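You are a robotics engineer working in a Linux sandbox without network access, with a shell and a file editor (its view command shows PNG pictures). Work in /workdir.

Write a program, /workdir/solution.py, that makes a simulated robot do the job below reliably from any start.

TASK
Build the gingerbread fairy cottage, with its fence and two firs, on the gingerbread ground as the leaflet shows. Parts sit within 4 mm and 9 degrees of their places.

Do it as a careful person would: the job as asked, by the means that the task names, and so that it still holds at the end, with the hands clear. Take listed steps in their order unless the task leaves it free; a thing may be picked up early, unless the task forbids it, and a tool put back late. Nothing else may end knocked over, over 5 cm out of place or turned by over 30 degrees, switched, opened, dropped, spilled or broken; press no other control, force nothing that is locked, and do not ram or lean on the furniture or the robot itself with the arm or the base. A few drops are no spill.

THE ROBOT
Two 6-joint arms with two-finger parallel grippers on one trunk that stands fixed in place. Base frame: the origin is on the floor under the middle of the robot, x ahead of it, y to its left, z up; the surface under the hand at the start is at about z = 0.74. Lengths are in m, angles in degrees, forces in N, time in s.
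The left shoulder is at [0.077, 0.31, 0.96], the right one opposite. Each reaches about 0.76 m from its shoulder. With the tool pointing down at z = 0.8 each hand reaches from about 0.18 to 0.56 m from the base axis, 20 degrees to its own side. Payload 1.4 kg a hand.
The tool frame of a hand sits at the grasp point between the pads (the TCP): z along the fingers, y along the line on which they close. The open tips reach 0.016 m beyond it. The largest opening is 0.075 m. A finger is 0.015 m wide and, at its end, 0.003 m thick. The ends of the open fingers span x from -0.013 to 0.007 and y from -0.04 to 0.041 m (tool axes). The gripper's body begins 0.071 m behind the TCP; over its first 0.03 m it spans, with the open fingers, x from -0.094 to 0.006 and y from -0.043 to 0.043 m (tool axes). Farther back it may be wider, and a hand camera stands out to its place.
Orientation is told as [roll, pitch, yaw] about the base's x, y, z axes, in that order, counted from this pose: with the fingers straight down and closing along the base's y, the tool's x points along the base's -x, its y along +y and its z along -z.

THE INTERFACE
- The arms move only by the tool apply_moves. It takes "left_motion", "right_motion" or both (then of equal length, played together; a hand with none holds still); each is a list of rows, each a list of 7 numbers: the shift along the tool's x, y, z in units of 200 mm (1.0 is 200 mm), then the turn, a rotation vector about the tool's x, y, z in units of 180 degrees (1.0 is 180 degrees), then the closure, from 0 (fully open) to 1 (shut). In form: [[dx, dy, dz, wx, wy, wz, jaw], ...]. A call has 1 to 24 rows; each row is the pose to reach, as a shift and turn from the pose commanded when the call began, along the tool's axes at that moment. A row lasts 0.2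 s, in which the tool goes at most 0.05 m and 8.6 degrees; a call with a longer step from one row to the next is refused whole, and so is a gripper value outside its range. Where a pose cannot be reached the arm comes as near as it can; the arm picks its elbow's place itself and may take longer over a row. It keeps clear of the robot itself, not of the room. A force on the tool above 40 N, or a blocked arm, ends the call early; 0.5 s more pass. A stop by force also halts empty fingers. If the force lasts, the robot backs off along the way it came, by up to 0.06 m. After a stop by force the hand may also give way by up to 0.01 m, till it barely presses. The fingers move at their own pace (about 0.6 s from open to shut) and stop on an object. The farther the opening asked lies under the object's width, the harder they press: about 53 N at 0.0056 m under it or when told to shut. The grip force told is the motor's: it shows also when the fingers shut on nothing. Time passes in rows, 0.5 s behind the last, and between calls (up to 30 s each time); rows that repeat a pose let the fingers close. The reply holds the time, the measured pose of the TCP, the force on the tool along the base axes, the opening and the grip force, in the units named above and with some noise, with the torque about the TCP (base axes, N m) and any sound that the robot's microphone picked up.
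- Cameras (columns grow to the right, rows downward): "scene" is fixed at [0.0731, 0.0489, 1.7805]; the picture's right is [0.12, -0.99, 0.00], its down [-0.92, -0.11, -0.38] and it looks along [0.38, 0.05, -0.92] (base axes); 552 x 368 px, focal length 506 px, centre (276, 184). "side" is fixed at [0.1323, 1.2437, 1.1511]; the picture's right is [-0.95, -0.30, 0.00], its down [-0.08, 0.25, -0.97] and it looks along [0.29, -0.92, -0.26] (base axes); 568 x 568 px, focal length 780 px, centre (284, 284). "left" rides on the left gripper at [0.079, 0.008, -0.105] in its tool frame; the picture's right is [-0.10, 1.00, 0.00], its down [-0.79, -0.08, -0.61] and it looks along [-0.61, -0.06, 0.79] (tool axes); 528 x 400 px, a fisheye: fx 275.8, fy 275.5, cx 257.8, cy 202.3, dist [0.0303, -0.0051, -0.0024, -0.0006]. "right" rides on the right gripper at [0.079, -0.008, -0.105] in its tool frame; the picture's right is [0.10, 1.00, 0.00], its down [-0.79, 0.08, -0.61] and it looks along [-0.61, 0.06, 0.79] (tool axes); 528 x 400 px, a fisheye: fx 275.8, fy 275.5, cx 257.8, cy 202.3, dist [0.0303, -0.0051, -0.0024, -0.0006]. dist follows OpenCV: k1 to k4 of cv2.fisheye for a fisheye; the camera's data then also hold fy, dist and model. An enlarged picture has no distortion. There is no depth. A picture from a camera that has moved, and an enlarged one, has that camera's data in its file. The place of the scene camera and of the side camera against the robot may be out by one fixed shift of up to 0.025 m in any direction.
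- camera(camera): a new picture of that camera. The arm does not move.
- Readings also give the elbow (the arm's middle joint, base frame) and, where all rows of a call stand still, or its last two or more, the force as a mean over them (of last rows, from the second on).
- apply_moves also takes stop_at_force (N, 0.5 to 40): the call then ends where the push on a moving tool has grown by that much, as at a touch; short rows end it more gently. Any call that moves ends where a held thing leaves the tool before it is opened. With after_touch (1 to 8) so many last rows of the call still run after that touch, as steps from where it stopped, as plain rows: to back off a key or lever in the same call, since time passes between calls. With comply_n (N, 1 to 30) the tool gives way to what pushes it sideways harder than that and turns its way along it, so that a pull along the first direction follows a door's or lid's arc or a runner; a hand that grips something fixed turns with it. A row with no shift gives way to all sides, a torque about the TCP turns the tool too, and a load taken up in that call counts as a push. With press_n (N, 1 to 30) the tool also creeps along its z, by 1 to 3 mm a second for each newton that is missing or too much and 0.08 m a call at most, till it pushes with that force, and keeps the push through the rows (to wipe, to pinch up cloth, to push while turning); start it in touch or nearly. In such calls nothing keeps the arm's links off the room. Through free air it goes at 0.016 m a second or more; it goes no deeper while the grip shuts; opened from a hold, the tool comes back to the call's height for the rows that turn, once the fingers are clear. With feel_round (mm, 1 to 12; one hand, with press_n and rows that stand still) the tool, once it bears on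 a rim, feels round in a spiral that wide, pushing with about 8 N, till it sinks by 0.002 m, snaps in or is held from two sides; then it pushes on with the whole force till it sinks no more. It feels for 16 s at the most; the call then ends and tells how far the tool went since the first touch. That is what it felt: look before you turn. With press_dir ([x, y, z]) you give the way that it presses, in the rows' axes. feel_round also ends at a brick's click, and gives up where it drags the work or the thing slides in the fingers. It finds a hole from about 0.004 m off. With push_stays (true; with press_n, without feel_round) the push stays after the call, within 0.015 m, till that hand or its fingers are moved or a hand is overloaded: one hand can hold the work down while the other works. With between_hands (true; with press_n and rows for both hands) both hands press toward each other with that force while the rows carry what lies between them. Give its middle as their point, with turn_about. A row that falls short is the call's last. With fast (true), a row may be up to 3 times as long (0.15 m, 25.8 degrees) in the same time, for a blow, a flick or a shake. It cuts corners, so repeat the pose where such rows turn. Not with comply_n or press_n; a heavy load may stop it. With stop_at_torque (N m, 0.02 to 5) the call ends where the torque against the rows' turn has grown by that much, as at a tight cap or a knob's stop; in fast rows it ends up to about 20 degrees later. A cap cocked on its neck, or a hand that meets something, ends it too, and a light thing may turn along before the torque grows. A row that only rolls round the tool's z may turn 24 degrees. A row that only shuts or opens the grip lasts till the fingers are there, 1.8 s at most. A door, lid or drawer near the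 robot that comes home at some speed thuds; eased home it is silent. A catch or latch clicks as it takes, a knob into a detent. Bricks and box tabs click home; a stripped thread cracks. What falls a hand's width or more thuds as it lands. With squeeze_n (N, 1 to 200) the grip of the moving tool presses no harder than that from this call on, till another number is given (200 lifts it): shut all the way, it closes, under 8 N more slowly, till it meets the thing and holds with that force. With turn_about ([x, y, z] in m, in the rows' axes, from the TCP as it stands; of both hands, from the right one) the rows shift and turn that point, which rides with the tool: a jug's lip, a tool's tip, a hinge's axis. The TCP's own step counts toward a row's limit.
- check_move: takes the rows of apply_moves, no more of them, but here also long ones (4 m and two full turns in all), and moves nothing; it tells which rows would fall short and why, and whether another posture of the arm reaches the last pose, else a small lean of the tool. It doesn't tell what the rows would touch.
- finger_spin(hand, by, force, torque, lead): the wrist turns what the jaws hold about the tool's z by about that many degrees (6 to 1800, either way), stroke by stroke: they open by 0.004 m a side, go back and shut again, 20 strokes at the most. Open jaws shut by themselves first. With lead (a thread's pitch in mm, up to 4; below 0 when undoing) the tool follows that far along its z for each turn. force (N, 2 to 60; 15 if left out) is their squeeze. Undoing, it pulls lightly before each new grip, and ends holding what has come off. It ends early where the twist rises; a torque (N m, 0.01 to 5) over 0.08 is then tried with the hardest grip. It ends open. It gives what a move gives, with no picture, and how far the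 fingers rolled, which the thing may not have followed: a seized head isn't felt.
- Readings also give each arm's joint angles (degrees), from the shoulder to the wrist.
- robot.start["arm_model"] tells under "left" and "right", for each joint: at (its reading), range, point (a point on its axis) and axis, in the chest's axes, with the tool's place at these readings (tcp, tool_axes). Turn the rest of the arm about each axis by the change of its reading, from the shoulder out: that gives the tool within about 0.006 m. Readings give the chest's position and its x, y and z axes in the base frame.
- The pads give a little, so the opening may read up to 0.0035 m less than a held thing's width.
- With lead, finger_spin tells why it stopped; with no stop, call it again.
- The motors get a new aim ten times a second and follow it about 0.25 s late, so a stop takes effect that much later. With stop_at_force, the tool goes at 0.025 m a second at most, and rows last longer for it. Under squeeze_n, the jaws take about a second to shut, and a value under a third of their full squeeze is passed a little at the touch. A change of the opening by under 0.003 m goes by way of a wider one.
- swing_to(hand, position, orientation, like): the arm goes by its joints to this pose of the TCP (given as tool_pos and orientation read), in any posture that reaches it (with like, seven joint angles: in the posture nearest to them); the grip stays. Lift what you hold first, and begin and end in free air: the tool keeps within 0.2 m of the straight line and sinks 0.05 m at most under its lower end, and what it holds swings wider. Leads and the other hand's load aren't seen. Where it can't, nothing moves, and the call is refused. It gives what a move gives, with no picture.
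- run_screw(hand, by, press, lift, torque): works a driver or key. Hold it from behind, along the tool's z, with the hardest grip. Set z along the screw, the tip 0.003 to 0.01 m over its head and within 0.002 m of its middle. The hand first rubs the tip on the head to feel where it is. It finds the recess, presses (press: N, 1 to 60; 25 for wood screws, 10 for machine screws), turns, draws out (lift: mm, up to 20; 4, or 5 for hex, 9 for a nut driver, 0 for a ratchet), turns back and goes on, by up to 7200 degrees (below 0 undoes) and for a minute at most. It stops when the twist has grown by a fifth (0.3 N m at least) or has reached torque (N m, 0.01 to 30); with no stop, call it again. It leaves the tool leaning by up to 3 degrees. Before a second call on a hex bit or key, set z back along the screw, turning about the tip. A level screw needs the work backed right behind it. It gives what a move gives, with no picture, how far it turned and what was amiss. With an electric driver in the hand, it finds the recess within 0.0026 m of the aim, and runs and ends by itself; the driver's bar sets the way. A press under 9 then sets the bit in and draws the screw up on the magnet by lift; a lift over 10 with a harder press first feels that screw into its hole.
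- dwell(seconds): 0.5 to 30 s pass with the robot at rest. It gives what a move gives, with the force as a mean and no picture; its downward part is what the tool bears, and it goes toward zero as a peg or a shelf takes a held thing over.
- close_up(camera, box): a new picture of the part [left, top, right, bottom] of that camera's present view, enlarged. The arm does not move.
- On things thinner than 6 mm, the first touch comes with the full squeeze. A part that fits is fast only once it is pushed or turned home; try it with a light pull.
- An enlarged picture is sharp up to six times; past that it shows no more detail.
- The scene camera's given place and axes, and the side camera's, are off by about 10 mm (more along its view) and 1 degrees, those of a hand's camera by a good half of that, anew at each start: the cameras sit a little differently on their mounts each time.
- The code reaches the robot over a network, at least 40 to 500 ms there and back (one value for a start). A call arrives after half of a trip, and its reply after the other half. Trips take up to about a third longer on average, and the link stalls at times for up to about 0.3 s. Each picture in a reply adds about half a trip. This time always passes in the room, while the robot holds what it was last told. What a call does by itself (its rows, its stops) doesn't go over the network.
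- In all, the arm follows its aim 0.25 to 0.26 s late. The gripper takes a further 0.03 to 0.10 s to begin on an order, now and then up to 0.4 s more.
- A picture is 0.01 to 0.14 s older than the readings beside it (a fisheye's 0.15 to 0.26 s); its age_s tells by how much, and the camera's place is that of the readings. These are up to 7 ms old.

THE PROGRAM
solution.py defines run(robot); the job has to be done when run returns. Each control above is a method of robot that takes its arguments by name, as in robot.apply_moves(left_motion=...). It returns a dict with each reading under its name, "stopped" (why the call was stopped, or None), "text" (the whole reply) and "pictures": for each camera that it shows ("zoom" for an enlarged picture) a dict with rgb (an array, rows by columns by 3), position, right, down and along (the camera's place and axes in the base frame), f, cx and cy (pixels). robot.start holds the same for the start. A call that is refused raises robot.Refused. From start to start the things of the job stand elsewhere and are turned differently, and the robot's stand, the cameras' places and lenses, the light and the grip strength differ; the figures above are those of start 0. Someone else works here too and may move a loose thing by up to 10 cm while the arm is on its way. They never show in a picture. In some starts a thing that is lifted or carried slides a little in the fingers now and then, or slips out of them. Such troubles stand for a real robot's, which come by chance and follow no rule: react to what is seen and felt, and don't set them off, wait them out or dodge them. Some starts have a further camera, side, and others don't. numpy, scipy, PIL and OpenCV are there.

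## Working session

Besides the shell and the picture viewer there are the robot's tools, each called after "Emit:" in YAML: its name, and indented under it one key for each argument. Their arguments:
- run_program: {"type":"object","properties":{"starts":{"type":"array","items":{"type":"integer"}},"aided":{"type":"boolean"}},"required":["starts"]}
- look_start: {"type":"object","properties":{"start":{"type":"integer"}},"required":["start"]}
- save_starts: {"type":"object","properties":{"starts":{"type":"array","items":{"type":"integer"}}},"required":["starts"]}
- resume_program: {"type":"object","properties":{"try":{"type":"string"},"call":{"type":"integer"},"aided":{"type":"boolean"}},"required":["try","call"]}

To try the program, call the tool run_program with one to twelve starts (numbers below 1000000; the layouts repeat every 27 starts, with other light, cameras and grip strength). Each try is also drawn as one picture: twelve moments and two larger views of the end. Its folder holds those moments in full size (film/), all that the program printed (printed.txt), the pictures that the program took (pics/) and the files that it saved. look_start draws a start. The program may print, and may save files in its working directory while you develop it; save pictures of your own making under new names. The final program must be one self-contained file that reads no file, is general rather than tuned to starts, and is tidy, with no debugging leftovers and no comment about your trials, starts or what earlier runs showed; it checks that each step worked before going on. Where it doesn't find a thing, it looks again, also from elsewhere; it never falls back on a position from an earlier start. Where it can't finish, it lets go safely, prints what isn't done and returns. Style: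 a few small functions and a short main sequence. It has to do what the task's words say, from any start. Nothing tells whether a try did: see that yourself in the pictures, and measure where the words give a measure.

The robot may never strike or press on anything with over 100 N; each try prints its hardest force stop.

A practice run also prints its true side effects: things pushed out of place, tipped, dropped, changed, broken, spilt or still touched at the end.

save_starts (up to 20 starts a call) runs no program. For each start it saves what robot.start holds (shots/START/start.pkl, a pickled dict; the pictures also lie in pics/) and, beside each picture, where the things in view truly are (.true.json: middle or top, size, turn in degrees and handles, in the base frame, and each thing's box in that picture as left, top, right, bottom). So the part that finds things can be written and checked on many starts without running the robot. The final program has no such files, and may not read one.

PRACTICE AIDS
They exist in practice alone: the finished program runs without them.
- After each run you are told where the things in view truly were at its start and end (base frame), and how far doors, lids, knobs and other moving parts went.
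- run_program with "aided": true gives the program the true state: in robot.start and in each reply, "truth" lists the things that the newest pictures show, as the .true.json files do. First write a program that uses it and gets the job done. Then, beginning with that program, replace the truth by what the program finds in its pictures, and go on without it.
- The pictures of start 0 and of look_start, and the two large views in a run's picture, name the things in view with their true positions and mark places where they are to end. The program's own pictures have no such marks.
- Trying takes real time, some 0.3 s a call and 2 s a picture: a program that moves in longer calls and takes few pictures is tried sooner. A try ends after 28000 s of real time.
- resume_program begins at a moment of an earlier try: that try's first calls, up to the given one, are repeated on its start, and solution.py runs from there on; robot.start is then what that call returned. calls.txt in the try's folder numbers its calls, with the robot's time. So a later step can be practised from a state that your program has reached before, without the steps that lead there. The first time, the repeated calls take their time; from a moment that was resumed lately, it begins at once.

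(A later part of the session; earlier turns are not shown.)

```bash
cd /workdir; cat src/20_shapes.py src/25_parts.py src/30_vision.py
```

```text
# ---------------------------------------------------------------- shapes

def along(line, step):
    """Points spread along a polyline, with the direction of the line at each."""
    line = np.asarray(line, float)
    points, ways = [], []
    for a, b in zip(line, line[1:]):
        count = max(1, round(norm(b - a) / step))
        points += [a + (b - a) * (k + 0.5) / count for k in range(count)]
        ways += [unit(b - a)] * count
    return np.array(points), np.array(ways)


def lifted(flat, z):
    return np.c_[flat, np.full(len(flat), z)]


class Prism:
    """A counter-clockwise outline in x and y, with clockwise holes, that fills z from low to high."""

    def __init__(self, colour, outline, holes=(), low=-3.5, high=3.5):
        self.colour, self.low, self.high = colour, low, high
        self.loops = [np.array(loop, float) for loop in (outline, *holes)]
        self.corner = self.loops[0].min(0) - 30
        size = (self.loops[0].max(0) + 30 - self.corner) * 2
        inside = np.zeros(size[::-1].astype(int), np.uint8)
        cv2.fillPoly(inside, [np.int32((loop - self.corner) * 32) for loop in self.loops], 1, shift=4)
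        self.field = (cv2.distanceTransform(1 - inside, cv2.DIST_L2, 5)
                      - cv2.distanceTransform(inside, cv2.DIST_L2, 5)) / 2

    def rim(self, points):
        """How far the points lie outside the outline, seen along z."""
        cell = ((points[..., :2] - self.corner) * 2 + 0.5).astype(np.int32)
        rows, columns = self.field.shape
        return self.field[cell[..., 1].clip(0, rows - 1), cell[..., 0].clip(0, columns - 1)]

    def distance(self, points):
        return np.maximum(self.rim(points), np.maximum(self.low - points[..., 2], points[..., 2] - self.high))

    def edges(self, step):
        """Points on the edges: for each its place, the edge's direction and the normals of its two faces."""
        rows = []
        for loop in self.loops:
            points, ways = along([*loop, loop[0]], step)
            ways = lifted(ways, 0)
            for z, face in (self.low, -Z), (self.high, Z):
                rows.append(np.stack([lifted(points, z), ways, np.cross(ways, Z), face + 0 * ways], 1))
            sides = np.cross(lifted(unit(np.roll(loop, -1, 0) - loop), 0), Z)
            if self.high - self.low > 10:
                for z in np.arange(self.low + step / 2, self.high, step):
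                    rows.append(np.stack([lifted(loop, z), Z + 0 * sides, sides, np.roll(sides, 1, 0)], 1))
        return np.concatenate(rows)

    def faces(self, step):
        """Points spread over the inside of both faces."""
        low, high = self.loops[0].min(0), self.loops[0].max(0)
        flat = grid(*[np.arange(a + (b - a) % step / 2, b, step) for a, b in zip(low, high)])
        flat = flat[self.rim(flat) < -2]
        return np.r_[lifted(flat, self.low), lifted(flat, self.high)]


def probes(groups):
    """Rows of a point and what a picture earns there for the first material, the second and icing."""
    groups = [(thin(points, 60), earns) for points, earns in groups]
    return np.float32([[*point, *np.divide(earns, len(points))] for points, earns in groups for point in points])


class Shape:
    """Prisms, with lines of icing on the faces of the first.

    spans are where fingers that come from a face can hold it: x, y, the direction they close in, and the width.
    necks are where fingers that come from the top can hold it by both edges: y, and the width.
    covers are flat polygons that stand for it in a picture.
    """

    def __init__(self, name, prisms, icing=(), spans=(), necks=(), covers=None, step=2.5, faces=(-1, 1)):
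        self.name, self.prisms, self.spans, self.necks, body = name, prisms, spans, necks, prisms[0]
        self.covers = [lifted(body.loops[0], z) for z in (body.low, body.high)] if covers is None else covers
        self.colour = body.colour
        self.edges = [prism.edges(step) for prism in prisms]
        self.icing = np.zeros((0, 3, 3))  # place, direction, normal of the face
        for line in icing:
            points, ways = along(line, step)
            for face in faces:
                rows = [lifted(points, face * (body.high + BEAD)), lifted(ways, 0), np.tile(face * Z, (len(points), 1))]
                self.icing = np.r_[self.icing, np.stack(rows, 1)]
        self.cloud = np.concatenate([e[::2, 0] for e in self.edges] + [prism.faces(8) for prism in prisms])
        self.middle = (self.cloud.min(0) + self.cloud.max(0)).round() / 2
        self.radius = norm(self.cloud - self.middle).max()
        self.probes = self.face_probes() if icing else self.rod_probes()

    def face_probes(self):
        body = self.prisms[0]
        face, icing = (points[points[:, 2] > body.high - 1] for points in (body.faces(4), self.icing[:, 0]))
        plain = face[norm(face[:, None] - icing).min(1) > 4]
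        edges = self.edges[0][self.edges[0][:, 3, 2] > 0.5]
        around = edges[:, 0] + 7 * edges[:, 2]
        groups = [(plain, (1, 0, -1)), (icing, (0, 0, 1.5)), (around[body.rim(around) > 5], (-0.4, 0, 0))]
        return probes(groups + [(prism.faces(3), (0, 0.5, 0)) for prism in self.prisms[1:]])

    def rod_probes(self):
        end = self.prisms[0].high
        length = np.linspace(2 - end, end - 2, 25)
        return probes([(grid((-3, 3), (0,), length), (2.2, 0, 0)), (grid((-12, 12), (0,), length), (-2.2, 0, 0)),
                       (grid((0,), (0,), (-end - 9, -end - 5, end + 5, end + 9)), (-0.6, 0, 0))])

    def distance(self, points):
        return np.min([prism.distance(points) for prism in self.prisms], 0)


def mirrored(*half):
    """The whole outline for its right half."""
    return [*half, *[(-x, y) for x, y in half[::-1] if x]]


def arc(x, y, radius, start, end, pieces):
    angles = np.radians(np.linspace(start, end, pieces + 1))
    return [(x + radius * np.cos(a), y + radius * np.sin(a)) for a in angles]


def frame(x, y, half_x, half_y):
    return [(x + a * half_x, y + b * half_y) for a, b in ((1, -1), (1, 1), (-1, 1), (-1, -1), (1, -1))]


def scallops(left, right, y, count, sag):
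    """A line that hangs in bows between two ends."""
    t = np.linspace(0, count, 4 * count + 1)
    return np.c_[left + (right - left) * t / count, y - sag * np.abs(np.sin(np.pi * t))]


def tiers(y):
    return [(x, y + up) for x, up in ((36, 0), (36, 3), (19.1, 30.6), (28.2, 30.6), (12.2, 56.8), (19.3, 56.8))]


def snow(y):
    return [scallops(8 * side, end * side, y + up, 2, 5) for side in (1, -1) for end, up in ((26, 17.8), (21, 41))]


def lattice():
    ends = [(c, max(-41, c - 55), min(41, c + 55)) for c in range(-78, 79, 26)]
    return [[(a, slope * (a - c)), (b, slope * (b - c))] for c, a, b in ends for slope in (1, -1)]


BEAD = 0.5  # height of an icing line's middle over its face
GABLE = mirrored((58, 0), (58, 29.5), (72, 47.6), (78, 64.4), (72.8, 69.5), (66.4, 63.1), (46.9, 82.6), (46.9, 40.6),
                 (37.6, 40.6), (37.6, 84), (35, 94.5), (0, 129.6))
GABLE_ICING = [[(-32.5, 90), (0, 122.5), (32.5, 90)], scallops(-30, 30, 84, 4, 5)]
DOORWAY_GABLE = Shape("doorway gable", [Prism("ginger", GABLE, [[(15.2, 14.3), (-15.2, 14.3), *arc(0, 46.6, 15.2, 180, 0, 6)]])],
                      GABLE_ICING + [[(18, 11.7), (-18, 11.7), *arc(0, 47, 18, 180, 0, 6), (18, 11.7)]],
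                      spans=[(0, 7, 90, 14), (36.5, 23, 0, 43), (-36.5, 23, 0, 43)], necks=[(91.5, 72)])
WINDOW_GABLE = Shape("window gable", [Prism("ginger", GABLE, [arc(0, 52, 12.7, 360, 30, 11)])],
                     GABLE_ICING + [arc(0, 52, 15, 0, 360, 12)], spans=[(0, 21, 90, 42)], necks=[(91.5, 72)])
WALL = Shape("wall", [Prism("ginger", mirrored((34, 0), (35.7, 1.7), (35.7, 30.8), (44.7, 30.8), (44.7, 1.7), (46.4, 0), (58, 0), (58, 60)))],
             [frame(0, 33.2, 14, 12.2), [(0, 21), (0, 45.4)], [(-14, 33.2), (14, 33.2)], scallops(-32, 32, 56.7, 4, 5.2)],
             spans=[(x, 30, 90, 60) for x in (-20, 0, 20)])
DOOR = Shape("door", [Prism("red", [(-15, 0), (15, 0), *arc(0, 42.6, 15, 0, 180, 6)])],
             [[(-10.2, 16.5), (10.2, 16.5), *arc(0, 42.9, 10.2, 0, 180, 6), (-10.2, 16.5)]],
             spans=[(0, 14, 0, 30), (0, 34, 0, 30)], necks=[(36, 30)], step=1.5)
FENCE = Shape("fence", [Prism("ginger", mirrored((45, 0), (45, 39), (36, 50), (27, 39), (18, 50), (9, 39), (0, 50)))],
              [[(x, 15), (x, 41)] for x in range(-36, 37, 18)] + [[(-42, 31.7), (42, 31.7)]],
              spans=[(x, 25, 90, 50) for x in (-18, 0, 18)])
FORK = Shape("forked fir half", [Prism("fir", mirrored((24, 0), (24, 12), *tiers(12), (10.7, 84), (6.6, 84), (4.6, 82), (4.6, 47.4)))],
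             snow(12), spans=[(0, 43, 0, 56), (0, 4, 0, 48)], necks=[(67, 38)])
POINT = Shape("pointed fir half", [Prism("fir", mirrored((4.6, 37.2), (4.6, 2), (6.6, 0), *tiers(0), (0, 92)))],
              snow(0) + [scallops(-11, 11, 68.8, 2, 5.2)], spans=[(0, 31, 0, 56), (0, 57, 0, 38)], necks=[(55, 38)])
ROOF = Shape("roof", [Prism("cocoa", frame(0, 0, 46, 60)[:4]), Prism("red", arc(0, 0, 8.8, 0, 345, 23), low=3.5, high=18)],
             lattice(), step=4, faces=(1,))
ROLL = Shape("ridge roll", [Prism("wafer", arc(0, 0, 6.5, 0, 345, 23), low=-60, high=60)], covers=[])
RINGS = [(-55, 65, 61, 6), (-55, -15, 61, 6), (-76, -41, 6, 18), (0, -80, 48, 6), (95, 52, 27, 6), (98, -45, 27, 6)]
GROUND = Shape("ground", [Prism("lawn", [corner for k, (x, y) in enumerate(frame(0, 0, 140, 90)[:4])
                                         for corner in arc(x, y, 10, 90 * k - 90, 90 * k, 2)], low=-18, high=0)],
               [frame(*ring) for ring in RINGS], step=4, faces=(1,),
               covers=[lifted(frame(0, 0, 166, 116) + frame(0, 0, 146, 96), -19)])

# The leaflet: each part, its place on the ground, and how far above that place it first meets something.
UPRIGHT, CROSSWISE = spin(X, 90), spin(Z, 90) @ spin(X, 90)
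LEAFLET = [
    [(DOORWAY_GABLE, shift(-55, -15, -12) @ UPRIGHT, 12), (WINDOW_GABLE, shift(-55, 65, -12) @ UPRIGHT, 12)],
    [(WALL, shift(x, 25, 0) @ CROSSWISE, 80) for x in (-96.2, -13.8)],
    [(FENCE, shift(0, -80, -12) @ UPRIGHT, 12), (DOOR, shift(-76, -41, -12) @ CROSSWISE, 12)],
    [(ROOF, shift(-55 + 36 * side, 25, 86.8) @ spin(Y, 45 * side), 10) for side in (-1, 1)],
    [(ROLL, shift(-55, 25, 125) @ UPRIGHT, 10)],
    [(FORK, shift(x, y, -12) @ UPRIGHT, 12) for x, y, _, _ in RINGS[4:]],
    [(POINT, shift(x, y, 0) @ CROSSWISE, 72) for x, y, _, _ in RINGS[4:]]]


# ---------------------------------------------------------------- measuring in pictures

# log(red / green) and log(green / blue) of each material under neutral light, and how far they may stray
COLOURS = dict(ginger=(0.42, 0.42, 0.16), red=(0.73, 0.16, 0.22), fir=(-0.26, 0.48, 0.14), lawn=(-0.1, 0.52, 0.14),
               cocoa=(0.33, 0.18, 0.12), wafer=(0.19, 0.48, 0.11))
FIRM = np.zeros(3)  # the squash of a thing that no hand has gripped


class View:
    """An undistorted picture with the pose of its camera, and the hands and other things that may hide something."""

    def __init__(self, picture, T, target, hands):
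        self.T, self.f, self.centre = T, float(picture["f"]), np.float32([picture["cx"], picture["cy"]])
        self.range, self.hands, self.blockers = norm(target - T[:3, 3]), hands, hands
        rgb = cv2.GaussianBlur(np.float32(picture["rgb"]), (0, 0), 0.8)
        red, green, blue = cv2.split(np.log(rgb + 3))
        self.layers = cv2.merge([red - green, green - blue, green / 2, np.log(rgb[..., 2] + 30)])

    def pixels(self, seen):
        """Where points of the camera's frame show."""
        return self.centre + self.f * seen[..., :2] / np.maximum(seen[..., 2:], 1)


def sample(image, pixels):
    pixels = np.float32(pixels)
    return cv2.remap(image, pixels[..., 0], pixels[..., 1], cv2.INTER_LINEAR)


def likeness(layers, colour):
    """From 0 to 1, how well a colour matches a material."""
    *wanted, leeway = COLOURS[colour]
    return 1 / (1 + (norm(layers[..., :2] - np.float32(wanted)) / leeway) ** 4)


def in_sight(eye, points, blockers):
    """Which points no blocker hides. A blocker is a shape with its pose."""
    free = np.ones(len(points), bool)
    for shape, T in blockers:
        local = put(inv(T), np.r_[points, [eye]])
        start, way, length = local[:-1], unit(local[-1] - local[:-1]), norm(local[-1] - local[:-1]) - 35
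        nearest = np.einsum("ni,ni->n", shape.middle - start, way)
        near = np.nonzero(free & (norm(start + nearest[:, None] * way - shape.middle) < shape.radius))[0]
        steps = (nearest[near, None] + np.arange(-shape.radius, shape.radius, 5)).clip(3, length[near, None])
        free[near] = shape.distance(start[near, None] + steps[..., None] * way[near, None]).min(1) > -1
    return free


def features(shape, T, eye, blockers, every=1):
    """The icing and the outlines that show from the eye: (is icing, colour, rows of place, direction, outward).

    Left out are outlines with icing in front of them, and a foot that may stand in a rack.
    """
    local = put(inv(T), eye[None])[0]
    facing = np.einsum("ni,ni->n", shape.icing[:, 2], unit(local - shape.icing[:, 0]))
    groups = [(True, shape.prisms[0].colour, shape.icing[facing > 0.2][::every])]
    beads = shape.icing[facing > -0.02, 0][::every] - local
    for prism, edges in zip(shape.prisms, shape.edges):
        outline = edges[np.einsum("nki,ni->nk", edges[:, 2:], local - edges[:, 0]).prod(1) < 0][::every]
        rays = outline[:, 0] - local
        depth = unit(rays) @ beads.T
        outline = outline[~np.any((norm(beads) ** 2 - depth ** 2 < 2 ** 2) & (depth < norm(rays)[:, None]), 1)]
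        groups.append((False, prism.colour, np.concatenate([outline[:, :2], outline[:, 2:].sum(1, keepdims=True)], 1)))
    points = put(T, np.concatenate([rows[:, 0] for _, _, rows in groups]))
    standing = put(T, shape.cloud)[:, 2].max() > LAWN + 25
    free = in_sight(eye, points, blockers) & (points[:, 2] > (RACK + 1) * standing)
    shares = np.split(free, np.cumsum([len(rows) for _, _, rows in groups]))
    return [(icing, colour, rows[share]) for (icing, colour, rows), share in zip(groups, shares) if share.any()]


def insight(shape, T, eye, blockers):
    """What a picture from the eye would tell about a pose, as an information matrix."""
    total, local = np.zeros((6, 6)), put(inv(T), eye[None])[0]
    for icing, _, rows in features(shape, T, eye, blockers, every=4):
        across = unit(np.cross(rows[:, 1], local - rows[:, 0]))
        J = np.c_[across, np.cross(rows[:, 0] - shape.middle, across) / shape.radius]
        total += J.T @ J * (1 if icing else 0.4)
    return total * 300 / norm(local - shape.middle)


def trace(view, seen, icing, colour, rows, reach):
    """Seeks each feature across its line, up to reach from where the pose seen from the camera puts it.

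    Gives rows of the place on the shape, the line's normal in the picture and the pixel found,
    and how many features lie in the picture at all.
    """
    place = put(seen, rows[:, 0])
    pixel, ahead, outward = (view.pixels(place + step) for step in
                             (0, rows[:, 1] @ seen[:3, :3].T, rows[:, 2] @ seen[:3, :3].T))
    normal = unit(ahead - pixel) @ np.array([[0, 1], [-1, 0]])
    normal *= np.where(np.einsum("ni,ni->n", normal, outward - pixel) < 0, -1, 1)[:, None]
    shown = np.all((pixel > 4) & (pixel < np.array(view.layers.shape[1::-1]) - 5), 1)
    if not shown.any():
        return np.zeros((0, 7)), 0
    rows, pixel, normal = rows[shown], pixel[shown], normal[shown]
    step = max(0.25 * view.f / np.median(place[:, 2]), 0.4)  # pixels for a quarter of a mm
    span = 8 if icing else 5
    count = round(4 * reach) + span
    offsets = np.arange(-count, count + 1) * step
    profile = sample(view.layers, pixel[:, None] + offsets[:, None] * normal[:, None])
    match = likeness(profile, colour)
    before, here, after = np.s_[:, :-2 * span], np.s_[:, span:-span], np.s_[:, 2 * span:]
    if icing:
        bright = gaussian_filter1d(profile[..., 3], 2, axis=1)
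        gate = (bright[here] - np.maximum(bright[before], bright[after])) * np.maximum(match[before], match[after]) / 0.3
        strength = bright[here]
    else:
        strength = norm(gaussian_filter1d(profile[..., :3], 1.5, axis=1, order=1))[here]
        gate = match[before] - match[after] / (1 + (norm(profile[before] - profile[after]) / 0.45) ** 4)
    peak = (strength[:, 1:-1] >= strength[:, :-2]) & (strength[:, 1:-1] > strength[:, 2:]) & (gate[:, 1:-1] > 0.3)
    offsets = offsets[span:-span]
    merit = peak * np.minimum(gate[:, 1:-1], 1) * (2 - np.abs(offsets[1:-1]) / offsets[-1])
    found = np.nonzero(peak.any(1))[0]
    best = merit[found].argmax(1) + 1
    a, b, c = (strength[found, best + k] for k in (-1, 0, 1))
    offset = offsets[best] + step * 0.5 * (a - c) / (a - 2 * b + c)
    return np.c_[rows[found, 0], normal[found], pixel[found] + offset[:, None] * normal[found]], len(rows)


def misses(view, seen, traced):
    """By how many mm the traced features miss, and how that changes with the thing's pose and size and the camera's pose."""
    place, normal = put(seen, traced[:, :3]), traced[:, 3:5]
    miss = np.einsum("ni,ni->n", view.pixels(place) - traced[:, 5:], normal) * place[:, 2] / view.f
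    slope = np.c_[normal, -np.einsum("ni,ni->n", normal, place[:, :2]) / place[:, 2]]
    own, point = slope @ unit(seen[:3, :3].T).T, traced[:, :3] * norm(seen[:3, :3].T)
    return miss, np.c_[own, np.radians(np.cross(point, own)), own * point, -slope, -np.radians(np.cross(place, slope))]


def fit(things, views, reaches=(5, 4, 3, 2, 1.5, 1, 1)):
    """Adjusts things and cameras together until the shapes lie on the pictures; the last camera stays as it is.

    things: for each its shape, its presumed pose, how far that may be off (six numbers, own axes)
    and by what share it may be squashed along each axis. Each picture's blur may shift all outlines a little.
    Gives the poses, and for each thing and view the share of its features that agree.
    """
    shapes, count = [thing[0] for thing in things], len(things)
    poses = presumed = np.array([thing[1] for thing in things] + [view.T for view in views])
    doubts = np.full((len(poses), 9), 1e-4)
    doubts[:count] += [np.r_[off, squash] for _, _, off, squash in things]
    extra = usual = -0.5 * doubts[:, 6:]  # the strain of a thing, the blur of a picture
    doubts[count:-1, :6], doubts[count:, 6] = (1.5, 1.5, 1.5, 0.3, 0.3, 0.3), 0.2
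    groups = [(k, count + j, group) for k, shape in enumerate(shapes) for j, view in enumerate(views)
              for group in features(shape, poses[k], view.T[:3, 3], [*zip(shapes, poses), *view.blockers])]

    def seen(k, j):
        return views[j - count], inv(poses[j]) @ poses[k] * np.exp([*extra[k], 0])

    for reach in reaches:
        traces = [(k, j, not group[0], *trace(*seen(k, j), *group, reach)) for k, j, group in groups]
        for _ in range(3):
            H, g = np.diag(doubts.ravel() ** -2), (np.c_[gap(presumed, poses), extra - usual] / doubts ** 2).ravel()
            agree, shown = np.zeros((count, len(views))), np.full((count, len(views)), 20.0)
            for k, j, outline, traced, number in traces:
                miss, J = misses(*seen(k, j), traced)
                miss, J = miss + outline * extra[j, 0], np.c_[J, np.full(len(J), outline)]
                at, weighted = np.r_[9 * k:9 * k + 9, 9 * j:9 * j + 7], J.T * (2 / (1 + (miss / (0.35 * reach)) ** 2) ** 2)
                H[np.ix_(at, at)] += weighted @ J
                g[at] += weighted @ miss
                agree[k, j - count] += np.sum(np.abs(miss) < 0.6)
                shown[k, j - count] += number
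            change = -np.linalg.solve(H, g).reshape(-1, 9)
            poses, extra = poses @ nudge(change[:, :6]), extra + change[:, 6:]
    return poses[:count], agree / shown


# ---------------------------------------------------------------- seeking in pictures

def unexplained(view):
    """A mask of the pixels that no blocker covers."""
    mask = np.ones(view.layers.shape[:2], np.uint8)
    for shape, T in view.blockers:
        for cover in shape.covers:
            seen = put(inv(view.T) @ T, cover)
            if seen[:, 2].min() > 20:
                cv2.fillPoly(mask, [np.int32(view.pixels(seen))], 0)
    return cv2.erode(mask, np.ones((3, 3), np.uint8))


def hints(view, shape):
    """Maps of a picture for a shape's probes (its material, its second material, icing), and its pixels to the mm."""
    scale = view.f / view.range
    kernel = np.ones((2 * round(2 * scale) + 3,) * 2, np.uint8)
    lines = cv2.morphologyEx(view.layers[..., 3], cv2.MORPH_TOPHAT, kernel)
    maps = [likeness(view.layers, prism.colour) for prism in (shape.prisms[0], shape.prisms[-1])]
    maps[0] = cv2.morphologyEx(maps[0], cv2.MORPH_CLOSE, kernel)
    maps.append((lines / 0.35).clip(0, 1) * maps[0])
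    return cv2.merge(maps) * unexplained(view)[..., None], scale


def guesses(view, shape, rests, count=30000):
    """Poses that put a point of the shape on a pixel of its colour; rests are its poses but for place and heading."""
    rows, columns = np.nonzero(hints(view, shape)[0][..., 0] > 0.6)
    if len(rows) < 30:
        return np.zeros((0, 4, 4))
    rays = lifted((np.c_[columns, rows] - view.centre)[RANDOM.integers(len(rows), size=count)] / view.f, 1) @ view.T[:3, :3].T
    poses = spin(Z, RANDOM.uniform(0, 360, count)) @ RANDOM.choice(rests, count)
    points = put(poses, RANDOM.choice(shape.probes[shape.probes[:, 3] > 0, :3], (count, 1)))[:, 0]
    poses[:, :3, 3] += view.T[:3, 3] + rays * (points[:, 2:] - view.T[2, 3]) / np.minimum(rays[:, 2:], -0.1) - points
    return poses


def rating(shape, poses, views, maps, every):
    """How well the shape's probes, in each of the poses, match the pictures."""
    points, weights = shape.probes[::every, :3], shape.probes[::every, 3:] * every
    total = np.zeros(len(poses))
    for view, image in zip(views, maps):
        for first in range(0, len(poses), 2000):
            seen = np.float32(inv(view.T) @ poses[first:first + 2000])
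            seen[np.einsum("ni,ni->n", seen[:, :3, 2], seen[:, :3, 3]) > 0, :, 2] *= -1  # the face towards the camera
            found = sample(image, view.pixels(put(seen, points)))
            total[first:first + 2000] += found.reshape(len(seen), -1) @ weights.ravel()
    return total / len(views)


def seek(shape, poses, spread, views):
    """The best few poses that can be bred from the given ones, varied by spread along their own axes."""
    sharp = [hints(view, shape) for view in views]
    for blur, rounds in (3, ((7, 1500, 0), (2, 200, 1), (2, 100, 0.6))), (1, ((1, 60, 0.5), (1, 30, 0.3), (1, 6, 0.15))):
        maps = [cv2.GaussianBlur(image, (0, 0), blur * scale) for image, scale in sharp]
        for every, keep, scale in rounds:
            if scale:
                changes = nudge(RANDOM.normal(size=(1500 // len(poses) + 1, len(poses), 6)) * spread * scale)
                poses = np.r_[poses, (poses @ changes).reshape(-1, 4, 4)]
            poses = poses[np.argsort(-rating(shape, poses, views, maps, every))]
            cells = np.round(put(poses, shape.middle[None])[:, 0] / 12)
            _, firsts = np.unique(cells, axis=0, return_index=True)
            poses = poses[np.union1d(np.sort(firsts)[:keep // 2], np.arange(min(keep // 2, len(poses))))]
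    return poses, rating(shape, poses, views, maps, 1)
```

```bash
cd /workdir; cat src/40_arm.py src/50_room.py
```

```text
# ---------------------------------------------------------------- the arms

LIMITS = np.array([[-148, 173], [-88, 118], [34, 175], [-88, 88], [2, 178], [-118, 118]])
UPPER_ARM, FOREARM, KINK = 264, np.hypot(245, 60), np.arctan2(60, 245)
DOWN = spin(Y, 180)
WIDEST = 75
STICK = np.array([0.6, 1, 1.2, 1, 0.9, 0.9])  # how far each joint's aim has to move before the joint follows
LAG = np.array([0.08, 0.3, 0.1, 0.1, 0.2, 0.12])  # how far a slowly moving joint trails its aim


def chain(side, q):
    """The frames of shoulder, elbow, forearm's end, wrist and tool at the joint angles q."""
    q = np.moveaxis(q, -1, 0)
    shoulder = shift(60, 300 * side, 960) @ spin(Z, -side * q[0]) @ shift(20) @ spin(Y, q[1])
    elbow = shoulder @ shift(z=UPPER_ARM) @ spin(Y, q[2])
    bend = elbow @ shift(-60, 0, 245) @ spin(Y, q[3])
    wrist = bend @ shift(z=74) @ spin(X, side * (90 - q[4]))
    return shoulder, elbow, bend, wrist, wrist @ spin(Z, -side * q[5]) @ shift(44, 0, 166.5)


def joints(side, T):
    """The joint angles for tool poses; too far a pose gives a straight elbow."""
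    x, y, z = np.moveaxis(put(T, np.array([[-44, 0, -166.5]]))[..., 0, :] - (60, 300 * side, 960), -1, 0)
    turn = np.arctan2(y, x)
    R = spin(Z, -np.degrees(turn)) @ T
    pitch = np.arctan2(R[..., 0, 2], R[..., 2, 2]) % (2 * np.pi)
    lean, roll = np.arcsin(-R[..., 1, 2].clip(-1, 1)), np.arctan2(R[..., 1, 0], R[..., 1, 1])
    out, up = np.hypot(x, y) - 20 - 74 * np.sin(pitch), z - 74 * np.cos(pitch)
    fold = np.arccos(((out ** 2 + up ** 2 - UPPER_ARM ** 2 - FOREARM ** 2) / (2 * UPPER_ARM * FOREARM)).clip(-1, 1))
    lift = np.arctan2(out, up) - np.arctan2(FOREARM * np.sin(fold), UPPER_ARM + FOREARM * np.cos(fold))
    angles = -side * turn, lift, fold + KINK, pitch - lift - fold - KINK, np.pi / 2 - side * lean, -side * roll
    return np.degrees(np.stack(angles, -1))


def ease(q):
    """How many degrees the joints keep from their limits."""
    return np.minimum(q - LIMITS[:, 0], LIMITS[:, 1] - q).min(-1)


def box_distance(points, low, high):
    return np.maximum(np.subtract(low, points), points - high).max(-1)


class Hand:
    """The shape of a gripper with its camera, in the tool's frame."""
    middle, radius, covers = np.array([0, 0, -95]), 135, ()
    corners = np.r_[grid((-97, 7), (-45, 45), (-69, -100)), grid((65, 110), (-25, 25), (-95, -150)),
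                    grid((-76, -12), (-32, 32), (-205,))]

    def __init__(self, opening):
        self.opening = opening
        self.tips = grid((-7, 7), (-opening / 2 - 3, opening / 2 + 3), (16,))

    def distance(self, points):
        x, y, z = np.moveaxis(points, -1, 0)
        side, back = np.abs(y) - self.opening / 2, np.interp(z, (-62, -47, -26, 16), (-95, -65, -41, -7))
        finger = np.max([x - 7, 0.75 * (back - x), z - 16, -71 - z, -side, side - 3 - 0.15 * (16 - z)], 0)
        motor = np.max([np.hypot(x + 44, y) - 32, z + 100, -205 - z], 0)
        boxes = [box_distance(points, *ends) for ends in (((-97, -45, -100), (7, 45, -69)),
                 ((65, -25, -150), (110, 25, -95)), ((-44, -15, -145), (65, 15, -120)))]
        return np.min([finger, motor, *boxes], 0)

    def cloud(self):
        points = grid(np.arange(-97, 112, 8), np.arange(-56, 57, 8), np.arange(-200, 17, 8))
        fingers = grid((-6, 6), (-self.opening / 2 - 2, self.opening / 2 + 2), np.arange(16, -40, -5))
        return np.r_[points[np.abs(self.distance(points) + 3) < 4], self.tips, fingers]


@functools.cache
def hand(opening):
    return Hand(opening)


def camera_pose(picture):
    T = pose(np.multiply(picture["position"], 1000))
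    T[:3, :3] = Rotation.from_matrix(np.transpose([picture[k] for k in ("right", "down", "along")])).as_matrix()
    return T


class Arm:
    """One arm. q is what its motors read and aim is what they were last told; T is where the tool truly is."""

    def __init__(self, robot, name):
        self.robot, self.name, self.side = robot, name, 1 if name == "left" else -1
        self.offset, self.base = np.zeros(6), np.eye(4)
        self.load = self.grasp = None
        self.bound = np.zeros((0, 4, 4))  # poses of the tool that it is about to take
        self.read(robot.start)
        self.aim, self.opening = self.q, self.width
        self.lens = robot.start["pictures"][name]
        self.mount = self.told_mount = inv(self.T) @ camera_pose(self.lens)

    def told(self, q):
        return chain(self.side, q)[-1]

    def tool(self, q):
        return self.base @ self.told(q + self.offset)

    def solve(self, T):
        return joints(self.side, inv(self.base) @ T) - self.offset

    @property
    def T(self):
        return self.tool(self.q)

    @property
    def hand(self):
        return hand(round(max(self.opening, self.width)))

    @property
    def grip(self):
        return Grip(self.load.shape, self.grasp, max(self.width + 1, 7))

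    def balls(self, q):
        """The middles of balls of 50 mm radius that cover the links."""
        _, elbow, bend, wrist, _ = (self.base @ link for link in chain(self.side, q + self.offset))
        return np.concatenate([put(elbow, np.array([[0, 0, -90], [0, 0, 0], [-60, 0, 70], [-60, 0, 150]])),
                               put(bend, np.array([[0, 0, 0], [-60, 0, 74]])), put(wrist, np.zeros((1, 3)))], -2)

    def read(self, reply):
        told = pose(np.multiply(reply[self.name + "_tool_pos"], 1000))
        told[:3, :3] = Rotation.from_euler("xyz", reply[self.name + "_orientation"], degrees=True).as_matrix()
        self.note(told @ DOWN)
        self.width, self.squeeze = reply[self.name + "_width"] * 1000, reply[self.name + "_finger_force"]

    def note(self, told):
        self.q = joints(self.side, told)
        if self.load:
            self.load.T = self.T @ inv(self.grasp)

    def anchor(self):
        """Tells the arm to stay where it is, so that its aim is known."""
        self.aim, T = self.q, self.told(self.q)
        angles = Rotation.from_matrix((T @ inv(DOWN))[:3, :3]).as_euler("xyz", degrees=True)
        self.read(self.robot.swing_to(hand=self.name, position=(T[:3, 3] / 1000).tolist(), orientation=angles.tolist()))

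    def play(self, path, **options):
        """Plays joint angles, one set to a row."""
        for part in np.array_split(np.asarray(path), -(-len(path) // 24)):
            steps = gap(self.told(self.aim), self.told(part)) / (200, 200, 200, 180, 180, 180)
            rows = np.c_[steps, np.full(len(steps), np.clip(1 - self.opening / WIDEST, 0, 1))]
            reply = self.robot.apply_moves(**{self.name + "_motion": rows.tolist()}, **options)
            self.aim = part[-1]
            self.read(reply)
            halted = reply["stopped"] or next((key for key in reply if "out of reach" in key), None)
            if halted:
                self.anchor()
            if self.load and (self.width < 2 or "left the tool" in str(halted)):
                lost, self.load = self.load, None
                raise Trouble(f"the {lost.shape.name} slipped out of the {self.name} hand")
            if halted:
                raise Trouble(f"the {self.name} arm was stopped: {halted}")

    def follow(self, path, pace=1.0, rest=0):
        """Goes along close-set joint angles, starting and ending gently."""
        path = np.r_[[self.aim], path]
        T = self.told(path)
        steps = gap(T[:-1], T[1:])
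        effort = np.max([norm(steps[:, :3]) / 46, norm(steps[:, 3:]) / 8, np.abs(np.diff(path, axis=0)).max(1) / 12], 0)
        marks = np.r_[0, np.cumsum(effort + 1e-9)]
        rows = np.cumsum([0.5] + [1] * int(marks[-1] / pace) + [0.5] + [0] * rest)
        self.play(np.transpose([np.interp(rows / rows[-1] * marks[-1], marks, column) for column in path.T]))

    def slide(self, T, pace=0.6, rest=0):
        """Takes the tool straight to the pose."""
        start = self.tool(self.aim)
        path = self.solve(start @ nudge(np.linspace(0, gap(start, T), 12)[1:]))
        if ease(path).min() < 0:
            raise Trouble(f"the {self.name} arm is at the end of its reach")
        self.follow(path, pace, rest)

    def stroke(self, start, end, beyond, trim):
        """Goes slowly from start to end and some mm beyond, so that every joint arrives with its friction taken up.

        trim is added to the joints' aim. Gives how far beyond the end the tool got, and the joints' miss apart from that.
        """
        way = unit(end[:3, 3] - start[:3, 3])
        first, last, far = self.solve(np.array([start, end, pose(way * beyond) @ end]))
        sense = np.where(last - first > -0.02, 1, -1)
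        first -= sense * np.maximum(0, STICK - 0.6 * np.abs(last - first))
        self.play(np.r_[[first], np.linspace(first, last, 8), np.linspace(last, far, 4)[1:]] + sense * LAG + trim)
        passed = way @ (self.T - end)[:3, 3]
        return passed, self.solve(pose(way * passed) @ end) - self.q

    def jaws(self, opening, **options):
        self.opening = opening
        self.play([self.aim], **options)

    def clasp(self, width):
        """Shuts the fingers gently, for gingerbread dents. Plates are too thin for a force limit and get a set opening."""
        if width > 10:
            return self.jaws(0, squeeze_n=8)
        for opening in 4.8, 4.1, 3.4:
            self.jaws(opening + 3.4, squeeze_n=200)
            self.jaws(opening)
            if self.squeeze > 3:
                return

    def photo(self, target, radius):
        """An enlarged picture of a ball of space."""
        x, y, z = put(inv(self.T @ self.mount), target[None])[0]
        size = np.array(self.lens["rgb"].shape[1::-1])
        spot = self.lens["f"] * np.arctan2(np.hypot(x, y), z) * unit(np.array([x, y])) + (self.lens["cx"], self.lens["cy"])
        half = np.clip(self.lens["f"] * np.arctan2(radius, norm(np.array([x, y, z]))), 40, 190)
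        spot = spot.clip(half, size - half)
        box = np.r_[spot - half, spot + half].round().tolist()
        picture = self.robot.close_up(camera=self.name, box=box)["pictures"]["zoom"]
        self.note(camera_pose(picture) @ inv(self.told_mount))
        return picture
# ---------------------------------------------------------------- moving among the things

REST = np.array([-35, -10, 85, 80, 90, -30.0])


class Part:
    """A thing with its pose T, which is None while it is not found, and its place on the ground once it is built in."""

    def __init__(self, shape):
        self.shape, self.T, self.place, self.squash = shape, None, None, FIRM

    @property
    def centre(self):
        return put(self.T, self.shape.middle[None])[0]


def keeps_off(shape, poses, obstacles):
    """How far a shape keeps from the obstacles in each of its poses, up to 40 mm."""
    middles = put(poses, shape.middle[None])[:, 0]
    reach = shape.radius + 40 + obstacles[:, 3]
    close = box_distance(obstacles[:, :3], middles.min(0), middles.max(0)) < reach
    obstacles, reach = obstacles[close], reach[close]
    which, point = np.nonzero(norm(obstacles[:, :3] - middles[:, None]) < reach)
    local = np.einsum("ni,nij->nj", obstacles[point, :3] - poses[which, :3, 3], poses[which, :3, :3])
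    least = np.full(len(poses), 40.0)
    np.minimum.at(least, which, shape.distance(local) - obstacles[point, 3])
    return least


class Room:
    """The two arms and what is known to stand about."""

    def __init__(self, robot):
        self.arms = Arm(robot, "left"), Arm(robot, "right")
        self.ground, self.parts = Part(GROUND), [Part(shape) for step in LEAFLET for shape, _, _ in step]
        self.leaflet = np.zeros((0, 3))
        self.floor = 900.0  # nothing unknown stands higher than this

    def other(self, arm):
        return self.arms[arm is self.arms[0]]

    def holder(self, part):
        return next((arm for arm in self.arms if arm.load is part), None)

    def known(self, but=()):
        return [part for part in self.parts if part.T is not None and part not in but]

    def blockers(self, but=()):
        return [(part.shape, part.T) for part in (self.ground, *self.parts) if part.T is not None and part not in but]

    def found(self, part, T):
        """Notes a part's pose. What is built moves with the ground."""
        if part is self.ground and part.T is not None:
            for built in self.known():
                built.T = built.T if built.place is None else T @ inv(part.T) @ built.T
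        if part.shape is ROLL and not self.holder(part):
            T = T @ spin(Z, np.degrees(np.arctan2(-T[2, 0], T[2, 1])))
        part.T = T
        if self.holder(part):
            self.holder(part).grasp = inv(T) @ self.holder(part).T

    def things(self, but=()):
        """Points on the things to keep off, each with a radius."""
        return lifted(np.concatenate([self.leaflet] + [put(part.T, part.shape.cloud) for part in self.known(but)]), 0)

    def limbs(self, arm):
        """The same for an arm, as it stands and where it is bound."""
        poses = np.r_[[arm.T], arm.bound]
        return np.r_[lifted(put(poses, arm.hand.cloud).reshape(-1, 3), 0), lifted(arm.balls(arm.solve(poses)).reshape(-1, 3), 50)]

    def obstacles(self, arm):
        return np.r_[self.things(but=[arm.load]), self.limbs(self.other(arm))]

    def clearance(self, arm, q, obstacles, at_work=None):
        """How far the arm and its load keep from the obstacles, the table and the trunk, at each of the joint angles.

        Given a hand at_work, it is told for that hand without a load, and the fingertips may go low.
        """
        T, balls, gripper = arm.tool(q), arm.balls(q), at_work or arm.hand
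        least, outer = keeps_off(gripper, T, obstacles), [gripper.corners] + ([] if at_work else [gripper.tips])
        if arm.load and not at_work:
            outer.append(put(inv(arm.grasp), thin(arm.load.shape.cloud, 80)))
            least = np.minimum(least, keeps_off(arm.load.shape, T @ inv(arm.grasp), obstacles))
        x, y, z = np.moveaxis(put(T, np.concatenate(outer)), -1, 0)
        trunk = np.minimum(np.maximum(x - 150, z - 920), np.hypot(x - 70, np.abs(y) - 300) - 60)
        least = np.minimum(least, np.minimum(z - self.floor, np.minimum(trunk, x - 70)).min(-1))
        least = np.minimum(least, balls[..., 2].min(-1) - 45 - self.floor)
        high = obstacles[obstacles[:, 2] > 830]
        high = np.r_[high[high[:, 3] > 0], thin(high, 150)]
        return np.minimum(least, (norm(balls[:, :, None] - high[:, :3]) - high[:, 3]).min((1, 2), initial=999) - 50)

    def route(self, arm, goal, margin=18):
        """Joint angles that lead clear of everything to the goal, by way of further postures if need be."""
        start, obstacles = arm.aim, self.obstacles(arm)
        ends = self.clearance(arm, np.array([start, goal]), obstacles)

        def leg(a, b):
            return np.linspace(a, b, int(np.abs(b - a).max() / 2) + 2)

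        def clear(path):
            away = np.array([norm(path - start), norm(path - goal)])
            needed = np.minimum(margin, (ends[:, None] - 2 + away / 2).min(0))
            return all((self.clearance(arm, path[k::4], obstacles) >= needed[k::4]).all() for k in (2, 0, 1, 3) if k < len(path))

        if clear(leg(start, goal)):
            return leg(start, goal)
        for size in 0.5, 1, 2:
            share = RANDOM.uniform(-0.1, 1.1, (120, 1)).clip(0, 1)
            ways = start + share * (goal - start) + size * RANDOM.normal((0, -14, -3, 6, 0, 0), (8, 10, 12, 10, 10, 10), (120, 6))
            ways = ways[(ease(ways) > 3) & (self.clearance(arm, ways, obstacles) > margin + 8)]
            ways = ways[np.argsort(norm(ways - start) + norm(ways - goal))]
            outs = [way for way in ways[np.argsort(norm(ways - start))][:20] if clear(leg(start, way))]
            ins = [way for way in ways[np.argsort(norm(ways - goal))][:20] if clear(leg(way, goal))]
            pairs = [(a, a) for a in outs] + [(b, b) for b in ins] + [(a, b) for a in outs for b in ins]
            pairs.sort(key=lambda p: norm(p[0] - start) + norm(p[1] - p[0]) + norm(goal - p[1]))
            for a, b in pairs[:60]:
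                path = np.r_[leg(start, a), leg(a, b), leg(b, goal)]
                if clear(path):
                    return path
        return None

    def travel(self, arm, goal, rest=0):
        path = self.route(arm, goal)
        other = self.other(arm)
        if path is None and not other.load:
            self.park(other)
            path = self.route(arm, goal)
        if path is None:
            raise Trouble(f"no free way for the {arm.name} arm")
        arm.follow(path, rest=rest)

    def park(self, arm):
        if norm(arm.aim - REST) > 1:
            path = self.route(arm, REST)
            if path is None:
                raise Trouble(f"no free way back for the {arm.name} arm")
            arm.follow(path)

    def stands(self, arm, target, near, far, count=5000):
        """Random postures from which the arm's camera sees the target clear of its fingers, and the camera's places."""
        heading, dip, roll, up, aside = RANDOM.uniform((0, 95, 0, -24, -22), (360, 180, 360, -12, 22), (count, 5)).T
        camera = (pose(target) @ spin(Z, heading) @ spin(Y, dip) @ pose(np.outer(-RANDOM.uniform(near, far, count), Z))
                  @ spin(Z, roll) @ spin(X, up) @ spin(Y, aside))
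        q = arm.solve(camera @ inv(arm.mount))
        fine = (ease(q) > 6) & (np.abs(q[:, 4] - 90) < 65)
        return q[fine], camera[fine, :3, 3]
```

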